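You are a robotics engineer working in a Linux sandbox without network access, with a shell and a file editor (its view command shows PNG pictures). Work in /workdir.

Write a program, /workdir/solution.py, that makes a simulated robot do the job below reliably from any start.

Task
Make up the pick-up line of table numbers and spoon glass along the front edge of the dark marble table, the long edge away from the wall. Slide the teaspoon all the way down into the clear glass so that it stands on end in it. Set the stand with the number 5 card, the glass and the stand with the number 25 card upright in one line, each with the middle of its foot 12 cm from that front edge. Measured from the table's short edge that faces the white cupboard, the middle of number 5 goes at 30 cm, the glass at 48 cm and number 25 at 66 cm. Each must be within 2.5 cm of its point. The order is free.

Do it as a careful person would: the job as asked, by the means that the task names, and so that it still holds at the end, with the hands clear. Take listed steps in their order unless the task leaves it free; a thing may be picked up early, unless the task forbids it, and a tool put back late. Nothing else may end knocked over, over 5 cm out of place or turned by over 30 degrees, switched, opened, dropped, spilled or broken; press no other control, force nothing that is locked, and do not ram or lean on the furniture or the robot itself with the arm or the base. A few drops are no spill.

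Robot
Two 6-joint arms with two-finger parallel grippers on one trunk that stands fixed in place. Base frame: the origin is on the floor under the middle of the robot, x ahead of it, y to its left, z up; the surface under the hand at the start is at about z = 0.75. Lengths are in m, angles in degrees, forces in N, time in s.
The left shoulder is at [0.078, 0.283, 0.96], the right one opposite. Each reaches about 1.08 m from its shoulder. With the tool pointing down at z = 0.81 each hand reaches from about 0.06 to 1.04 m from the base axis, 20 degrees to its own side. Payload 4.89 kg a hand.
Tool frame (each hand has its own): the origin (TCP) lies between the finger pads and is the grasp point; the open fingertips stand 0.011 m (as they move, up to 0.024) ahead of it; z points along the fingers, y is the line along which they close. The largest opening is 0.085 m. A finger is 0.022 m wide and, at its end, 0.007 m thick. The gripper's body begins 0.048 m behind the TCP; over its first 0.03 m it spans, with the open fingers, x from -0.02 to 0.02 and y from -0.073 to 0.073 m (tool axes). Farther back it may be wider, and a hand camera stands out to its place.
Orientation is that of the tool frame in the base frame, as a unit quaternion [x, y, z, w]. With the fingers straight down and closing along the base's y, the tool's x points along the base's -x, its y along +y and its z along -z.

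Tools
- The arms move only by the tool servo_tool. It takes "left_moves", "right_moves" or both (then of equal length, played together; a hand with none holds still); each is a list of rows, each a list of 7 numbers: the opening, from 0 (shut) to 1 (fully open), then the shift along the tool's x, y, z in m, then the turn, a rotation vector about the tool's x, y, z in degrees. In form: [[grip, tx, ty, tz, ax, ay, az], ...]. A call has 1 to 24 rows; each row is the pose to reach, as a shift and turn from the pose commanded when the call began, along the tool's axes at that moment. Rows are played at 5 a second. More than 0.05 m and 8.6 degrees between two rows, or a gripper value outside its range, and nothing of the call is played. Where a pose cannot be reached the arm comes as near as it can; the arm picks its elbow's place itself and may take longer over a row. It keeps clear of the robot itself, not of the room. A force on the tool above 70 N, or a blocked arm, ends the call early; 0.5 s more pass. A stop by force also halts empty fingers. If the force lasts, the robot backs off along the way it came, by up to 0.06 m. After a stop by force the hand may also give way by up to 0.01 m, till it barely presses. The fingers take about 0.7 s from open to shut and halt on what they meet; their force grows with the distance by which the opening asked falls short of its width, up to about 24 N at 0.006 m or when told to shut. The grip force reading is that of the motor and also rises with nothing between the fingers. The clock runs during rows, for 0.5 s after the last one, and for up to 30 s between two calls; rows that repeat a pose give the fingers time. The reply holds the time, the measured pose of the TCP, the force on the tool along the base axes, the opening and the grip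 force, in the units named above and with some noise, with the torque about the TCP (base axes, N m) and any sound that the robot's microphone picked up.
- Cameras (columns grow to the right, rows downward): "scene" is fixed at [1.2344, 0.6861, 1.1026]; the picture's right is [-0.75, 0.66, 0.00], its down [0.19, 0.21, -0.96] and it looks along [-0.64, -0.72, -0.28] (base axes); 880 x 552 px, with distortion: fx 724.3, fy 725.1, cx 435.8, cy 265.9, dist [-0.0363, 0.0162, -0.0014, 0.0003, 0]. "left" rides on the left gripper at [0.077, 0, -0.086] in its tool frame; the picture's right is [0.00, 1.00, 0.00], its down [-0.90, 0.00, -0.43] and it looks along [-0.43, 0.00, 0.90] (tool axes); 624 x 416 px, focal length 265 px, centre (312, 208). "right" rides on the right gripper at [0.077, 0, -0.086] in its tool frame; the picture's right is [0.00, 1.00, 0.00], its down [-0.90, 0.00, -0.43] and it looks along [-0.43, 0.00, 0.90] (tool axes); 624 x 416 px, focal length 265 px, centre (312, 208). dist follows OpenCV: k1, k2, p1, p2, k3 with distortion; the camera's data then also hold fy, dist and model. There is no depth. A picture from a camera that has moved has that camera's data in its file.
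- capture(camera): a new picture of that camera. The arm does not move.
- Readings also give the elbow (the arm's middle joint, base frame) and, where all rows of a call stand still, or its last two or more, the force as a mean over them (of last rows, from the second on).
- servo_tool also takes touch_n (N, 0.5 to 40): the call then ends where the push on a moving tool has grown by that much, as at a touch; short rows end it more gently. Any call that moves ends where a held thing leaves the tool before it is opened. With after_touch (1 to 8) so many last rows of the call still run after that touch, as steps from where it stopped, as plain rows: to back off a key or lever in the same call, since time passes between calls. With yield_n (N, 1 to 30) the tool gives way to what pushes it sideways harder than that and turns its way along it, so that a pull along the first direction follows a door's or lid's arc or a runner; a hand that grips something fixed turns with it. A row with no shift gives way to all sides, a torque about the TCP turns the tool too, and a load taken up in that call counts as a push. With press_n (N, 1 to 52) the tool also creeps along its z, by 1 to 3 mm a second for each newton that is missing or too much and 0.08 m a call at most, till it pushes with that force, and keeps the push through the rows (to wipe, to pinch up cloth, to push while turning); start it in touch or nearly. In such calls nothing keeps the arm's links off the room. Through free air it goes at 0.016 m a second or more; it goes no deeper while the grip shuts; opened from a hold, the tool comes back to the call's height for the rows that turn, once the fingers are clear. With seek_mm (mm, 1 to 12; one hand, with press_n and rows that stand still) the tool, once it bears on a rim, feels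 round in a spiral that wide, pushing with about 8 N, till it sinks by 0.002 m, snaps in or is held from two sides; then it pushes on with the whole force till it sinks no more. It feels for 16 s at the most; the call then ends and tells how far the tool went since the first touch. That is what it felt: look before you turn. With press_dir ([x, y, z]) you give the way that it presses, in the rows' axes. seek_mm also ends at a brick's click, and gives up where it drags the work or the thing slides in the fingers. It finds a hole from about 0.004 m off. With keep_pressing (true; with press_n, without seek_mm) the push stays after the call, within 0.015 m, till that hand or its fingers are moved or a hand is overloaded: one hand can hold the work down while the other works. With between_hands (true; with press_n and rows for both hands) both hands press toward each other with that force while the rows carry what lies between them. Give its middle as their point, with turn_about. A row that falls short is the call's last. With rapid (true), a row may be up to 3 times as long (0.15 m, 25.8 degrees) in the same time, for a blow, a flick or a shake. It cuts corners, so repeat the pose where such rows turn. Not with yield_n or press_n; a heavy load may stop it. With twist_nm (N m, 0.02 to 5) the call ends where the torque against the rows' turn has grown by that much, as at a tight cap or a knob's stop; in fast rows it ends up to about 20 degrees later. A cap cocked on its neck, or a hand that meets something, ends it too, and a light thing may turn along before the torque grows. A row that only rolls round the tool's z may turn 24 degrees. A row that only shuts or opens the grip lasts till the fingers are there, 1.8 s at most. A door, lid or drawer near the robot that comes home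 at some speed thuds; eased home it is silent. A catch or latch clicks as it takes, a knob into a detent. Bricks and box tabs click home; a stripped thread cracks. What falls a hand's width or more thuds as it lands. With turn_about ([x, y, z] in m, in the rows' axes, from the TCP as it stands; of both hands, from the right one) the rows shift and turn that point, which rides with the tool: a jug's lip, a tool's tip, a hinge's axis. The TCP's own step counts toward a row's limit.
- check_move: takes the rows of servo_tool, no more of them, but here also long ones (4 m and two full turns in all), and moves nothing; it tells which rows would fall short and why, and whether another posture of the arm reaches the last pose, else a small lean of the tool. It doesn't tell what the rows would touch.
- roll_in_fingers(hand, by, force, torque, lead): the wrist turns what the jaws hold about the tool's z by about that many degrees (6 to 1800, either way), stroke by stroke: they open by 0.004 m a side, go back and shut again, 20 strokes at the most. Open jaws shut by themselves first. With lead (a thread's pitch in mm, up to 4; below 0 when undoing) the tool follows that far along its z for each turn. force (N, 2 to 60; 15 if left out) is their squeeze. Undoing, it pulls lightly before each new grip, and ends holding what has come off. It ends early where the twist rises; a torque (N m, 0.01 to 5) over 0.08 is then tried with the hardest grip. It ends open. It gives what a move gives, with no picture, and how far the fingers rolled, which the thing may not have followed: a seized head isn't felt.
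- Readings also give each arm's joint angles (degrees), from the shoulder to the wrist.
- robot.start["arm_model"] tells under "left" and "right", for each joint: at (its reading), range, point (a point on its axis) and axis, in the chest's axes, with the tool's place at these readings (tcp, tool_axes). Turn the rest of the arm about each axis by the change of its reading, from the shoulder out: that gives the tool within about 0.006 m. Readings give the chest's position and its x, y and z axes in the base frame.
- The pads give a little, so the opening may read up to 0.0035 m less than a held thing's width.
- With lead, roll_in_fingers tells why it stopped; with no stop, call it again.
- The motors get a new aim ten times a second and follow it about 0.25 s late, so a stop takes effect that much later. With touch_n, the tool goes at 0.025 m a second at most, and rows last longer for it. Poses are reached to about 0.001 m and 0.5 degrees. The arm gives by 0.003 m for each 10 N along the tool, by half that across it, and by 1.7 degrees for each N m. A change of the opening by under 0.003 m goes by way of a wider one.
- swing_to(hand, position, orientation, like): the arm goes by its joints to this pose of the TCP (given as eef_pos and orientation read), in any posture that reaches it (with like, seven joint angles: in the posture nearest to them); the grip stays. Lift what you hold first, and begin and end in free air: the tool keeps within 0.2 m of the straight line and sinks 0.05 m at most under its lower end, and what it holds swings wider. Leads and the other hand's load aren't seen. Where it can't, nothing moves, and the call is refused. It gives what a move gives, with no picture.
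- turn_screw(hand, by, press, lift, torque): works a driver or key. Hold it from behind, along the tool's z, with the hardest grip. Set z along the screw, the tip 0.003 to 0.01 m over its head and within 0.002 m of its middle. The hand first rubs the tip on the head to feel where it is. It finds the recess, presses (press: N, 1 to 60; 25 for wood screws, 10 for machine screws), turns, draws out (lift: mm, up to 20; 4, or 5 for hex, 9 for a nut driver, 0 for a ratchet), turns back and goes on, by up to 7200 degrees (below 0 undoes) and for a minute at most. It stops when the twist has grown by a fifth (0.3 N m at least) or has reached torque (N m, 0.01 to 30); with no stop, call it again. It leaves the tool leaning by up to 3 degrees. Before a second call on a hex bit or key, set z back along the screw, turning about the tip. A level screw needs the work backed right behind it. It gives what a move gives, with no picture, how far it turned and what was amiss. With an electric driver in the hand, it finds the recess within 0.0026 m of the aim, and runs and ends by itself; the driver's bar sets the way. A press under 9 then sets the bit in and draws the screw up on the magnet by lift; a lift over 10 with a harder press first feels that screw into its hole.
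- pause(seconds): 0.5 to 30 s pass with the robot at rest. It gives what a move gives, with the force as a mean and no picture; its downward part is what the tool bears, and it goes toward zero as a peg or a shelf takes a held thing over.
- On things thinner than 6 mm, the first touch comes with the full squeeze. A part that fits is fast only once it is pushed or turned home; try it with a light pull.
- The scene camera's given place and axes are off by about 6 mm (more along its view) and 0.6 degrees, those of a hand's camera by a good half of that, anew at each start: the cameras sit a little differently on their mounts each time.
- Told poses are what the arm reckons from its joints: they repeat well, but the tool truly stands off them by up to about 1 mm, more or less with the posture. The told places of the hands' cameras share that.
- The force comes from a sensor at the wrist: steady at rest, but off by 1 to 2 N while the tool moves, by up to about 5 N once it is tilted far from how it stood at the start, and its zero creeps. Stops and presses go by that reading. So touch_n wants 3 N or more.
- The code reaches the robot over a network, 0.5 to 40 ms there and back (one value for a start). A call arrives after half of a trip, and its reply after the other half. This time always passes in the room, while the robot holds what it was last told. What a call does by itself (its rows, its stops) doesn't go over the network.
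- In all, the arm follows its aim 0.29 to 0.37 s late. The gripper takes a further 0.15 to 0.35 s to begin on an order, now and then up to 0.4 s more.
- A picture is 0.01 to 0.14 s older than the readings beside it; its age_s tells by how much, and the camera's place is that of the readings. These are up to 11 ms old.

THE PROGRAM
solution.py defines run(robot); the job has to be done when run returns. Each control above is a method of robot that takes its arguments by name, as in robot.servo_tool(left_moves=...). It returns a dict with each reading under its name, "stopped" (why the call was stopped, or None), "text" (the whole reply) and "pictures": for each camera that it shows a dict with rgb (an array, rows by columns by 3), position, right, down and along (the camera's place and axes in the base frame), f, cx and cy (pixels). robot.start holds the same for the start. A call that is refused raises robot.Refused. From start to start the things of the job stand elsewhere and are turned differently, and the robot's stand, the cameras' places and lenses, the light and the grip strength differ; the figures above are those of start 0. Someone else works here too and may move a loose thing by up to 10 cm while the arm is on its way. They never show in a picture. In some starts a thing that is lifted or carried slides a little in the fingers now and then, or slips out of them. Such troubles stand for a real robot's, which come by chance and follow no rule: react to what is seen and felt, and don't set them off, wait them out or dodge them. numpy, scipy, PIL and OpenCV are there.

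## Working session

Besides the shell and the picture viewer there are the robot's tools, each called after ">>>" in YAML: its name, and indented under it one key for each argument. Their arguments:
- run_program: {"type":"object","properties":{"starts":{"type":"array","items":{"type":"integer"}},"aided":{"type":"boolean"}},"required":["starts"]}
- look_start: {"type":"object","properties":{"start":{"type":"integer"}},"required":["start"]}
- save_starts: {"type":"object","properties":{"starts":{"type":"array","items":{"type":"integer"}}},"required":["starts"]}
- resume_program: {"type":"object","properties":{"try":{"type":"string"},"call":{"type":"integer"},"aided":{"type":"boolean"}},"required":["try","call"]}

Start 0 reads:
clock: 0.0
left_eef_pos: [0.6367, 0.3618, 1.0841]
left_orientation: [-0.001, 1.0, -0.001, 0.001]
left_ft_force: [0.0, 0.0, 0.0]
left_moment: [0.0, 0.0, 0.0]
left_opening: 0.0853
left_grasp_force: 0.1
left_joint angles: [-7.7, 10.2, 0.0, 87.5, 97.7, 89.9, -7.6]
left_elbow: [0.1349, 0.423, 1.3779]
right_eef_pos: [0.6571, -0.2431, 1.0897]
right_orientation: [0.0, 1.0, 0.0, 0.0]
right_ft_force: [0.0, 0.0, 0.0]
right_moment: [0.0, 0.0, 0.0]
right_opening: 0.0853
right_grasp_force: 0.1
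right_joint angles: [4.1, 16.1, 0.0, 79.2, 95.3, 90.0, 4.1]
right_elbow: [0.177, -0.405, 1.3678]
chest position: [-0.0, -0.0001, 0.9599]
chest axes: [[1.0, -0.0002, 0.0], [0.0002, 1.0, 0.0], [0.0, 0.0, 1.0]]
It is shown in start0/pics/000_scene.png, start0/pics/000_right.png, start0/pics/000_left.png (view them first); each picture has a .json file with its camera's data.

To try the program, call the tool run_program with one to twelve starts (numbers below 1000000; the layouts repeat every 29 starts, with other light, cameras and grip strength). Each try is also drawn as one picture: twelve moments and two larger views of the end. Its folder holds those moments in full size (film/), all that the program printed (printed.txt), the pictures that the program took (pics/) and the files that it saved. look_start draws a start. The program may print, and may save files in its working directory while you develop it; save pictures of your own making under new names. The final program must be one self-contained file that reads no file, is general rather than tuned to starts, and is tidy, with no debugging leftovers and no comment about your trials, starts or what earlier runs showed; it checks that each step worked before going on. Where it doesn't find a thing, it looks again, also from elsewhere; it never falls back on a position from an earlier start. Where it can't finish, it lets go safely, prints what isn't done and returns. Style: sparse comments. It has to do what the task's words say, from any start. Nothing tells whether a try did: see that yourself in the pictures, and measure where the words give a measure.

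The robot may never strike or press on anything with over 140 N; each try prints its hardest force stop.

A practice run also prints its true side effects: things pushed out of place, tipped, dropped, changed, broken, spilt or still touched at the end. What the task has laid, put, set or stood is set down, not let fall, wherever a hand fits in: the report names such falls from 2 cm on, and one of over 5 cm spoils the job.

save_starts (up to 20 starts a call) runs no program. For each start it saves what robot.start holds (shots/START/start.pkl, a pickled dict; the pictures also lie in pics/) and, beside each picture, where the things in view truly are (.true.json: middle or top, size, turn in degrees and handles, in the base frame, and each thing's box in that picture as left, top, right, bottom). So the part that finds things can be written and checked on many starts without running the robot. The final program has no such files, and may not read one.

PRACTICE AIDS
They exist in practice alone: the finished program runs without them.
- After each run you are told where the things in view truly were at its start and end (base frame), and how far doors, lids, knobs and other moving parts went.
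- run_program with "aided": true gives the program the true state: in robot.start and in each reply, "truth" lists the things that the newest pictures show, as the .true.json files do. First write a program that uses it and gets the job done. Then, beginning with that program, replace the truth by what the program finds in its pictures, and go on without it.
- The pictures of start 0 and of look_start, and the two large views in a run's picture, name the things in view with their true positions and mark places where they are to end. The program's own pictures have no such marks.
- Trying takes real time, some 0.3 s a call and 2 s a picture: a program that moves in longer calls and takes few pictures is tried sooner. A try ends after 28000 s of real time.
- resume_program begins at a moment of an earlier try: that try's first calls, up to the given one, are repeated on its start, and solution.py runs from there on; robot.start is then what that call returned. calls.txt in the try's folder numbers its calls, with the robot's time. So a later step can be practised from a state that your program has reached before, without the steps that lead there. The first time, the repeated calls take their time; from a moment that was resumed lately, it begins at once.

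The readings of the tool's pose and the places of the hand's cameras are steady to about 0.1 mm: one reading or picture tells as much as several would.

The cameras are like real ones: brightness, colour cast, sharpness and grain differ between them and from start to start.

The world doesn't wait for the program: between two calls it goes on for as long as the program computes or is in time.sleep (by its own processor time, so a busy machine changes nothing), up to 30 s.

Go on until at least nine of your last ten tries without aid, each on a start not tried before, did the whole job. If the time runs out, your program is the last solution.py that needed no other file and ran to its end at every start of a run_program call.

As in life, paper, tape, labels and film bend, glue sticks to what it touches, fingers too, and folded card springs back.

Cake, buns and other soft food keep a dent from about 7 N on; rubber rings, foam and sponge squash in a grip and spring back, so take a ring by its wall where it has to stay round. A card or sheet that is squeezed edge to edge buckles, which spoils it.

```bash
cd /workdir; ls -laR . | head -50; cat start0/pics/*.json; nproc; python3 -c "import cv2, numpy, scipy; print(cv2.__version__, numpy.__version__, scipy.__version__)"
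```

```text
.:
total 16
drwxr-xr-x  4 agent agent 4096 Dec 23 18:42 .
drwxr-xr-x 22 root  root  4096 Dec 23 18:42 ..
drwxr-xr-x  2 agent agent 4096 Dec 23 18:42 pics
drwxr-xr-x  3 agent agent 4096 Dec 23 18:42 start0

./pics:
total 8
drwxr-xr-x 2 agent agent 4096 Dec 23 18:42 .
drwxr-xr-x 4 agent agent 4096 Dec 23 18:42 ..

./start0:
total 12
drwxr-xr-x 3 agent agent 4096 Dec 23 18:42 .
drwxr-xr-x 4 agent agent 4096 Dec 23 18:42 ..
drwxr-xr-x 2 agent agent 4096 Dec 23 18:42 pics

./start0/pics:
total 1280
drwxr-xr-x 2 agent agent   4096 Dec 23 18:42 .
drwxr-xr-x 3 agent agent   4096 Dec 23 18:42 ..
-rw-r--r-- 1 agent agent    194 Jan  1  1970 000_left.json
-rw-r--r-- 1 agent agent 410747 Jan  1  1970 000_left.png
-rw-r--r-- 1 agent agent    198 Jan  1  1970 000_right.json
-rw-r--r-- 1 agent agent 306601 Jan  1  1970 000_right.png
-rw-r--r-- 1 agent agent    275 Jan  1  1970 000_scene.json
-rw-r--r-- 1 agent agent 565955 Jan  1  1970 000_scene.png
{"position": [0.5608, 0.3618, 1.1698], "right": [-0.0034, 1.0, -0.0024], "down": [0.9021, 0.004, 0.4315], "along": [0.4315, -0.0007, -0.9021], "f": 265.4, "cx": 312.0, "cy": 208.0, "age_s": 0.1}{"position": [0.5808, -0.2426, 1.1757], "right": [-0.0009, 1.0, -0.0007], "down": [0.9026, 0.0012, 0.4303], "along": [0.4303, -0.0003, -0.9026], "f": 265.4, "cx": 312.0, "cy": 208.0, "age_s": 0.122}{"position": [1.2344, 0.6861, 1.1026], "right": [-0.7474, 0.6644, 0.0], "down": [0.1858, 0.209, -0.9601], "along": [-0.6379, -0.7176, -0.2797], "f": 724.3, "cx": 435.8, "cy": 265.9, "fy": 725.1, "dist": [-0.0363, 0.0162, -0.0014, 0.0003, 0], "model": "radial", "age_s": 0.11}2
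4.12.0 2.3.5 1.16.1
```

View /workdir/start0/pics/000_scene.png

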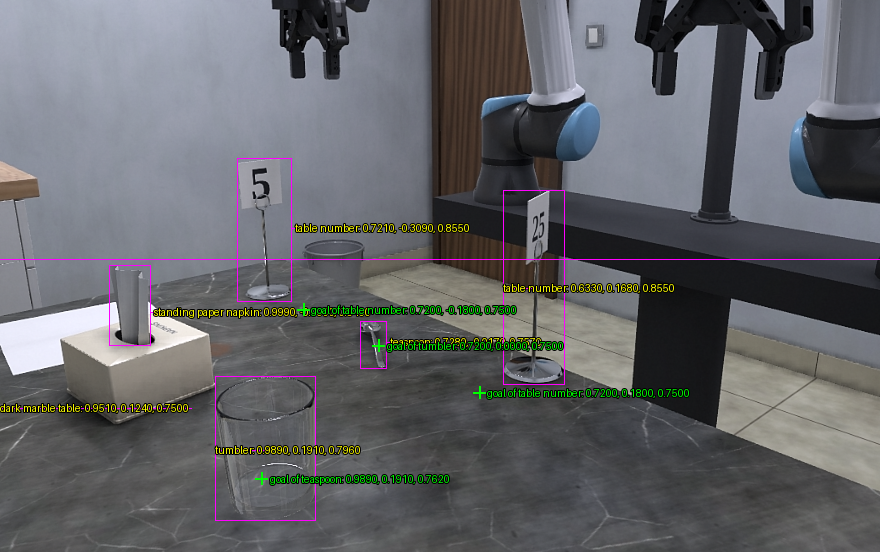

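View /workdir/start0/pics/000_right.png

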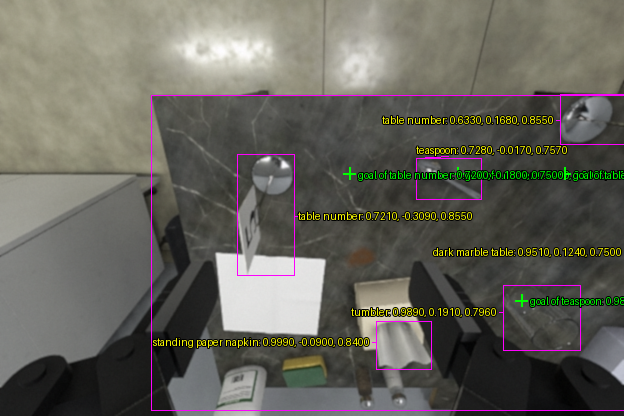

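View /workdir/start0/pics/000_left.png

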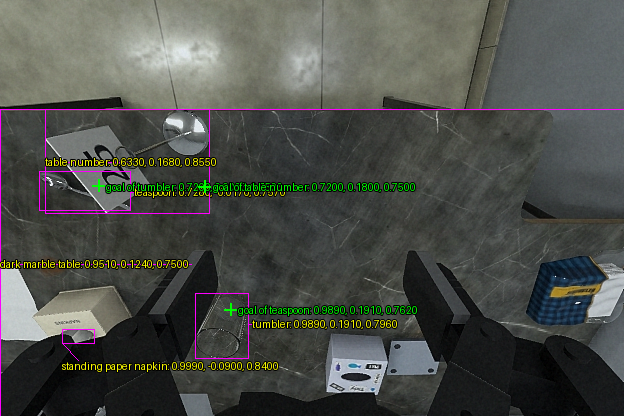

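>>> save_starts:
  starts: [0,1,2,3,4,5,6,7,8,9,10,11,12,13,14,15,16,17,18,19]

```text
shots/0: start.pkl, pics/000_scene.true.json, pics/000_right.true.json, pics/000_left.true.json
shots/1: start.pkl, pics/000_scene.true.json, pics/000_right.true.json, pics/000_left.true.json
shots/2: start.pkl, pics/000_scene.true.json, pics/000_right.true.json, pics/000_left.true.json
shots/3: start.pkl, pics/000_scene.true.json, pics/000_right.true.json, pics/000_left.true.json
shots/4: start.pkl, pics/000_scene.true.json, pics/000_right.true.json, pics/000_left.true.json
shots/5: start.pkl, pics/000_scene.true.json, pics/000_right.true.json, pics/000_left.true.json
shots/6: start.pkl, pics/000_scene.true.json, pics/000_right.true.json, pics/000_left.true.json
shots/7: start.pkl, pics/000_scene.true.json, pics/000_right.true.json, pics/000_left.true.json
shots/8: start.pkl, pics/000_scene.true.json, pics/000_right.true.json, pics/000_left.true.json
shots/9: start.pkl, pics/000_scene.true.json, pics/000_right.true.json, pics/000_left.true.json
shots/10: start.pkl, pics/000_scene.true.json, pics/000_right.true.json, pics/000_left.true.json
shots/11: start.pkl, pics/000_scene.true.json, pics/000_right.true.json, pics/000_left.true.json
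shots/12: start.pkl, pics/000_scene.true.json, pics/000_right.true.json, pics/000_left.true.json
shots/13: start.pkl, pics/000_scene.true.json, pics/000_right.true.json, pics/000_left.true.json
shots/14: start.pkl, pics/000_scene.true.json, pics/000_right.true.json, pics/000_left.true.json
shots/15: start.pkl, pics/000_scene.true.json, pics/000_right.true.json, pics/000_left.true.json
shots/16: start.pkl, pics/000_scene.true.json, pics/000_right.true.json, pics/000_left.true.json
shots/17: start.pkl, pics/000_scene.true.json, pics/000_right.true.json, pics/000_left.true.json
shots/18: start.pkl, pics/000_scene.true.json, pics/000_right.true.json, pics/000_left.true.json
shots/19: start.pkl, pics/000_scene.true.json, pics/000_right.true.json, pics/000_left.true.json
```

```bash
cd /workdir; ls shots/0 shots/0/pics; cat shots/0/pics/000_scene.true.json; echo; cat shots/0/pics/000_right.true.json; echo; cat shots/0/pics/000_left.true.json; python3 -c "
import pickle
s=pickle.load(open('shots/0/start.pkl','rb'))
for k,v in s.items():
    if k=='pictures':
        for c,p in v.items(): print(c,{a:(b if a!='rgb' else b.shape) for a,b in p.items()})
    else: print(k,v)
"
```

```text
shots/0:
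pics
start.pkl

shots/0/pics:
000_left.json
000_left.png
000_left.true.json
000_right.json
000_right.png
000_right.true.json
000_scene.json
000_scene.png
000_scene.true.json
{"time_s": 0.0, "things": [{"name": "teaspoon", "centre": [0.728, -0.017, 0.757], "size": [0.14, 0.029, 0.014], "yaw": -119.0, "tilt": 0, "foot_top_z": [0.75, 0.764], "handles": [[0.737, 0.0, 0.757]], "box": [360, 321, 386, 368]}, {"name": "glass", "top": [0.989, 0.191, 0.762], "size": [0.049, 0.049], "yaw": -61.0}, {"name": "tumbler", "centre": [0.989, 0.191, 0.796], "size": [0.08, 0.078, 0.092], "yaw": -61.0, "tilt": 0, "foot_top_z": [0.75, 0.842], "box": [215, 376, 315, 520]}, {"name": "dark marble table", "top": [0.951, 0.124, 0.75], "size": [1.204, 0.702], "yaw": -90.0, "box": [-26, 259, 898, 552]}, {"name": "table number", "centre": [0.633, 0.168, 0.855], "size": [0.071, 0.071, 0.21], "yaw": -158.0, "tilt": 0, "foot_top_z": [0.75, 0.96], "box": [503, 190, 564, 384]}, {"name": "table number", "centre": [0.721, -0.309, 0.855], "size": [0.071, 0.071, 0.21], "yaw": -180.0, "tilt": 0, "foot_top_z": [0.75, 0.96], "box": [237, 158, 291, 301]}, {"name": "standing paper napkin", "centre": [0.999, -0.09, 0.84], "corners": [[1.005, -0.132, 0.888], [0.992, -0.049, 0.888], [0.992, -0.049, 0.888], [1.005, -0.132, 0.888]], "top_z": 0.891, "own_corners": [[0.998, -0.058, 0.79], [1.003, -0.122, 0.79], [1.005, -0.132, 0.888], [0.992, -0.049, 0.888]], "lies_open": 0.08, "box": [109, 265, 150, 345]}]}
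{"time_s": 0.0, "things": [{"name": "teaspoon", "centre": [0.728, -0.017, 0.757], "size": [0.14, 0.029, 0.014], "yaw": -119.0, "tilt": 0, "foot_top_z": [0.75, 0.764], "handles": [[0.737, 0.0, 0.757]], "box": [416, 158, 481, 199]}, {"name": "glass", "top": [0.989, 0.191, 0.762], "size": [0.049, 0.049], "yaw": -61.0}, {"name": "tumbler", "centre": [0.989, 0.191, 0.796], "size": [0.08, 0.078, 0.092], "yaw": -61.0, "tilt": 0, "foot_top_z": [0.75, 0.842], "box": [503, 285, 580, 350]}, {"name": "dark marble table", "top": [0.951, 0.124, 0.75], "size": [1.204, 0.702], "yaw": -90.0, "box": [151, 95, 624, 410]}, {"name": "table number", "centre": [0.633, 0.168, 0.855], "size": [0.071, 0.071, 0.21], "yaw": -158.0, "tilt": 0, "foot_top_z": [0.75, 0.96], "box": [560, 94, 624, 144]}, {"name": "table number", "centre": [0.721, -0.309, 0.855], "size": [0.071, 0.071, 0.21], "yaw": -180.0, "tilt": 0, "foot_top_z": [0.75, 0.96], "box": [237, 154, 294, 275]}, {"name": "standing paper napkin", "centre": [0.999, -0.09, 0.84], "corners": [[1.005, -0.132, 0.888], [0.992, -0.049, 0.888], [0.992, -0.049, 0.888], [1.005, -0.132, 0.888]], "top_z": 0.891, "own_corners": [[0.998, -0.058, 0.79], [1.003, -0.122, 0.79], [1.005, -0.132, 0.888], [0.992, -0.049, 0.888]], "lies_open": 0.08, "box": [376, 321, 431, 369]}]}
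{"time_s": 0.0, "things": [{"name": "teaspoon", "centre": [0.728, -0.017, 0.757], "size": [0.14, 0.029, 0.014], "yaw": -119.0, "tilt": 0, "foot_top_z": [0.75, 0.764], "handles": [[0.737, 0.0, 0.757]], "box": [39, 171, 130, 210]}, {"name": "glass", "top": [0.989, 0.191, 0.762], "size": [0.049, 0.049], "yaw": -61.0}, {"name": "tumbler", "centre": [0.989, 0.191, 0.796], "size": [0.08, 0.078, 0.092], "yaw": -61.0, "tilt": 0, "foot_top_z": [0.75, 0.842], "box": [195, 293, 248, 358]}, {"name": "dark marble table", "top": [0.951, 0.124, 0.75], "size": [1.204, 0.702], "yaw": -90.0, "box": [0, 109, 624, 416]}, {"name": "table number", "centre": [0.633, 0.168, 0.855], "size": [0.071, 0.071, 0.21], "yaw": -158.0, "tilt": 0, "foot_top_z": [0.75, 0.96], "box": [45, 109, 209, 213]}, {"name": "table number", "centre": [0.721, -0.309, 0.855], "size": [0.071, 0.071, 0.21], "yaw": -180.0, "tilt": 0, "foot_top_z": [0.75, 0.96]}, {"name": "standing paper napkin", "centre": [0.999, -0.09, 0.84], "corners": [[1.005, -0.132, 0.888], [0.992, -0.049, 0.888], [0.992, -0.049, 0.888], [1.005, -0.132, 0.888]], "top_z": 0.891, "own_corners": [[0.998, -0.058, 0.79], [1.003, -0.122, 0.79], [1.005, -0.132, 0.888], [0.992, -0.049, 0.888]], "lies_open": 0.08, "box": [62, 329, 94, 343]}]}stopped None
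text clock: 0.0
left_eef_pos: [0.6367, 0.3618, 1.0841]
left_orientation: [-0.001, 1.0, -0.001, 0.001]
left_ft_force: [0.0, 0.0, 0.0]
left_moment: [0.0, 0.0, 0.0]
left_opening: 0.0853
left_grasp_force: 0.1
left_joint angles: [-7.7, 10.2, 0.0, 87.5, 97.7, 89.9, -7.6]
left_elbow: [0.1349, 0.423, 1.3779]
right_eef_pos: [0.6571, -0.2431, 1.0897]
right_orientation: [0.0, 1.0, 0.0, 0.0]
right_ft_force: [0.0, 0.0, 0.0]
right_moment: [0.0, 0.0, 0.0]
right_opening: 0.0853
right_grasp_force: 0.1
right_joint angles: [4.1, 16.1, 0.0, 79.2, 95.3, 90.0, 4.1]
right_elbow: [0.177, -0.405, 1.3678]
chest position: [-0.0, -0.0001, 0.9599]
chest axes: [[1.0, -0.0002, 0.0], [0.0002, 1.0, 0.0], [0.0, 0.0, 1.0]]
clock 0.0
left_eef_pos [0.6367, 0.3618, 1.0841]
left_orientation [-0.001, 1.0, -0.001, 0.001]
left_ft_force [0.0, 0.0, 0.0]
left_moment [0.0, 0.0, 0.0]
left_opening 0.0853
left_grasp_force 0.1
left_joint angles [-7.7, 10.2, 0.0, 87.5, 97.7, 89.9, -7.6]
left_elbow [0.1349, 0.423, 1.3779]
right_eef_pos [0.6571, -0.2431, 1.0897]
right_orientation [0.0, 1.0, 0.0, 0.0]
right_ft_force [0.0, 0.0, 0.0]
right_moment [0.0, 0.0, 0.0]
right_opening 0.0853
right_grasp_force 0.1
right_joint angles [4.1, 16.1, 0.0, 79.2, 95.3, 90.0, 4.1]
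right_elbow [0.177, -0.405, 1.3678]
chest position [-0.0, -0.0001, 0.9599]
chest axes [[1.0, -0.0002, 0.0], [0.0002, 1.0, 0.0], [0.0, 0.0, 1.0]]
scene {'position': array([1.2344, 0.6861, 1.1026]), 'right': array([-0.7474,  0.6644,  0.    ]), 'down': array([ 0.1858,  0.209 , -0.9601]), 'along': array([-0.6379, -0.7176, -0.2797]), 'f': 724.3, 'cx': 435.8, 'cy': 265.9, 'fy': 725.1, 'dist': array([-0.0363,  0.0162, -0.0014,  0.0003,  0.    ]), 'model': 'radial', 'age_s': 0.11, 'rgb': (552, 880, 3)}
right {'position': array([ 0.5808, -0.2426,  1.1757]), 'right': array([-9.e-04,  1.e+00, -7.e-04]), 'down': array([0.9026, 0.0012, 0.4303]), 'along': array([ 4.303e-01, -3.000e-04, -9.026e-01]), 'f': 265.4, 'cx': 312.0, 'cy': 208.0, 'age_s': 0.122, 'rgb': (416, 624, 3)}
left {'position': array([0.5608, 0.3618, 1.1698]), 'right': array([-0.0034,  1.    , -0.0024]), 'down': array([0.9021, 0.004 , 0.4315]), 'along': array([ 4.315e-01, -7.000e-04, -9.021e-01]), 'f': 265.4, 'cx': 312.0, 'cy': 208.0, 'age_s': 0.1, 'rgb': (416, 624, 3)}
arm_model {'left': {'at': [-7.68, 10.15, 0.0, 87.53, 97.75, 89.88, -7.55], 'range': [[-170.0, 170.0], [-95.0, 112.0], [0.0, 0.0], [2.0, 164.0], [-66.0, 273.0], [-170.0, 170.0], [-175.0, 175.0]], 'point': [[0.06, 0.42, 0.0], [0.0785, 0.2832, 0.0], [0.0785, 0.2832, 0.0], [0.1352, 0.4231, 0.4183], [0.5202, 0.475, 0.3659], [0.5372, 0.3492, 0.3659], [0.6364, 0.3623, 0.266]], 'axis': [[0.0, 0.0, -1.0], [-0.1337, 0.991, 0.0], [0.0, 0.0, 0.0], [-0.1337, 0.991, 0.0], [0.1337, -0.991, 0.0], [0.991, 0.1337, 0.0011], [-0.0014, 0.002, 1.0]], 'slides': [False, False, False, False, False, False, False], 'tcp': [0.6366, 0.362, 0.124], 'tool_axes': [[-1.0, -0.0023, -0.0014], [-0.0023, 1.0, -0.002], [0.0014, -0.002, -1.0]]}, 'right': {'at': [4.11, 16.13, 0.0, 79.2, 95.31,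 90.02, 4.1], 'range': [[-170.0, 170.0], [-95.0, 112.0], [0.0, 0.0], [2.0, 164.0], [-66.0, 273.0], [-170.0, 170.0], [-175.0, 175.0]], 'point': [[0.06, -0.42, 0.0], [0.0501, -0.2824, 0.0], [0.0501, -0.2824, 0.0], [0.1773, -0.4046, 0.4083], [0.5666, -0.3766, 0.3719], [0.5575, -0.2499, 0.3719], [0.6572, -0.2428, 0.2718]], 'axis': [[0.0, 0.0, 1.0], [-0.0716, 0.9974, 0.0], [0.0, 0.0, 0.0], [-0.0716, 0.9974, 0.0], [0.0716, -0.9974, 0.0], [-0.9974, -0.0716, 0.0003], [-0.0003, -0.0003, -1.0]], 'slides': [False, False, False, False, False, False, False], 'tcp': [0.6571, -0.2429, 0.1298], 'tool_axes': [[-1.0, 0.0, 0.0003], [0.0, 1.0, -0.0003], [-0.0003, -0.0003, -1.0]]}}
```

>>> save_starts:
  starts: [20,21,22,23,24,25,26,27,28,29,30,31,32,33,34,35,36,37,38,39]

```text
shots/20: start.pkl, pics/000_scene.true.json, pics/000_right.true.json, pics/000_left.true.json
shots/21: start.pkl, pics/000_scene.true.json, pics/000_right.true.json, pics/000_left.true.json
shots/22: start.pkl, pics/000_scene.true.json, pics/000_right.true.json, pics/000_left.true.json
shots/23: start.pkl, pics/000_scene.true.json, pics/000_right.true.json, pics/000_left.true.json
shots/24: start.pkl, pics/000_scene.true.json, pics/000_right.true.json, pics/000_left.true.json
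shots/25: start.pkl, pics/000_scene.true.json, pics/000_right.true.json, pics/000_left.true.json
shots/26: start.pkl, pics/000_scene.true.json, pics/000_right.true.json, pics/000_left.true.json
shots/27: start.pkl, pics/000_scene.true.json, pics/000_right.true.json, pics/000_left.true.json
shots/28: start.pkl, pics/000_scene.true.json, pics/000_right.true.json, pics/000_left.true.json
shots/29: start.pkl, pics/000_scene.true.json, pics/000_right.true.json, pics/000_left.true.json
shots/30: start.pkl, pics/000_scene.true.json, pics/000_right.true.json, pics/000_left.true.json
shots/31: start.pkl, pics/000_scene.true.json, pics/000_right.true.json, pics/000_left.true.json
shots/32: start.pkl, pics/000_scene.true.json, pics/000_right.true.json, pics/000_left.true.json
shots/33: start.pkl, pics/000_scene.true.json, pics/000_right.true.json, pics/000_left.true.json
shots/34: start.pkl, pics/000_scene.true.json, pics/000_right.true.json, pics/000_left.true.json
shots/35: start.pkl, pics/000_scene.true.json, pics/000_right.true.json, pics/000_left.true.json
shots/36: start.pkl, pics/000_scene.true.json, pics/000_right.true.json, pics/000_left.true.json
shots/37: start.pkl, pics/000_scene.true.json, pics/000_right.true.json, pics/000_left.true.json
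shots/38: start.pkl, pics/000_scene.true.json, pics/000_right.true.json, pics/000_left.true.json
shots/39: start.pkl, pics/000_scene.true.json, pics/000_right.true.json, pics/000_left.true.json
```

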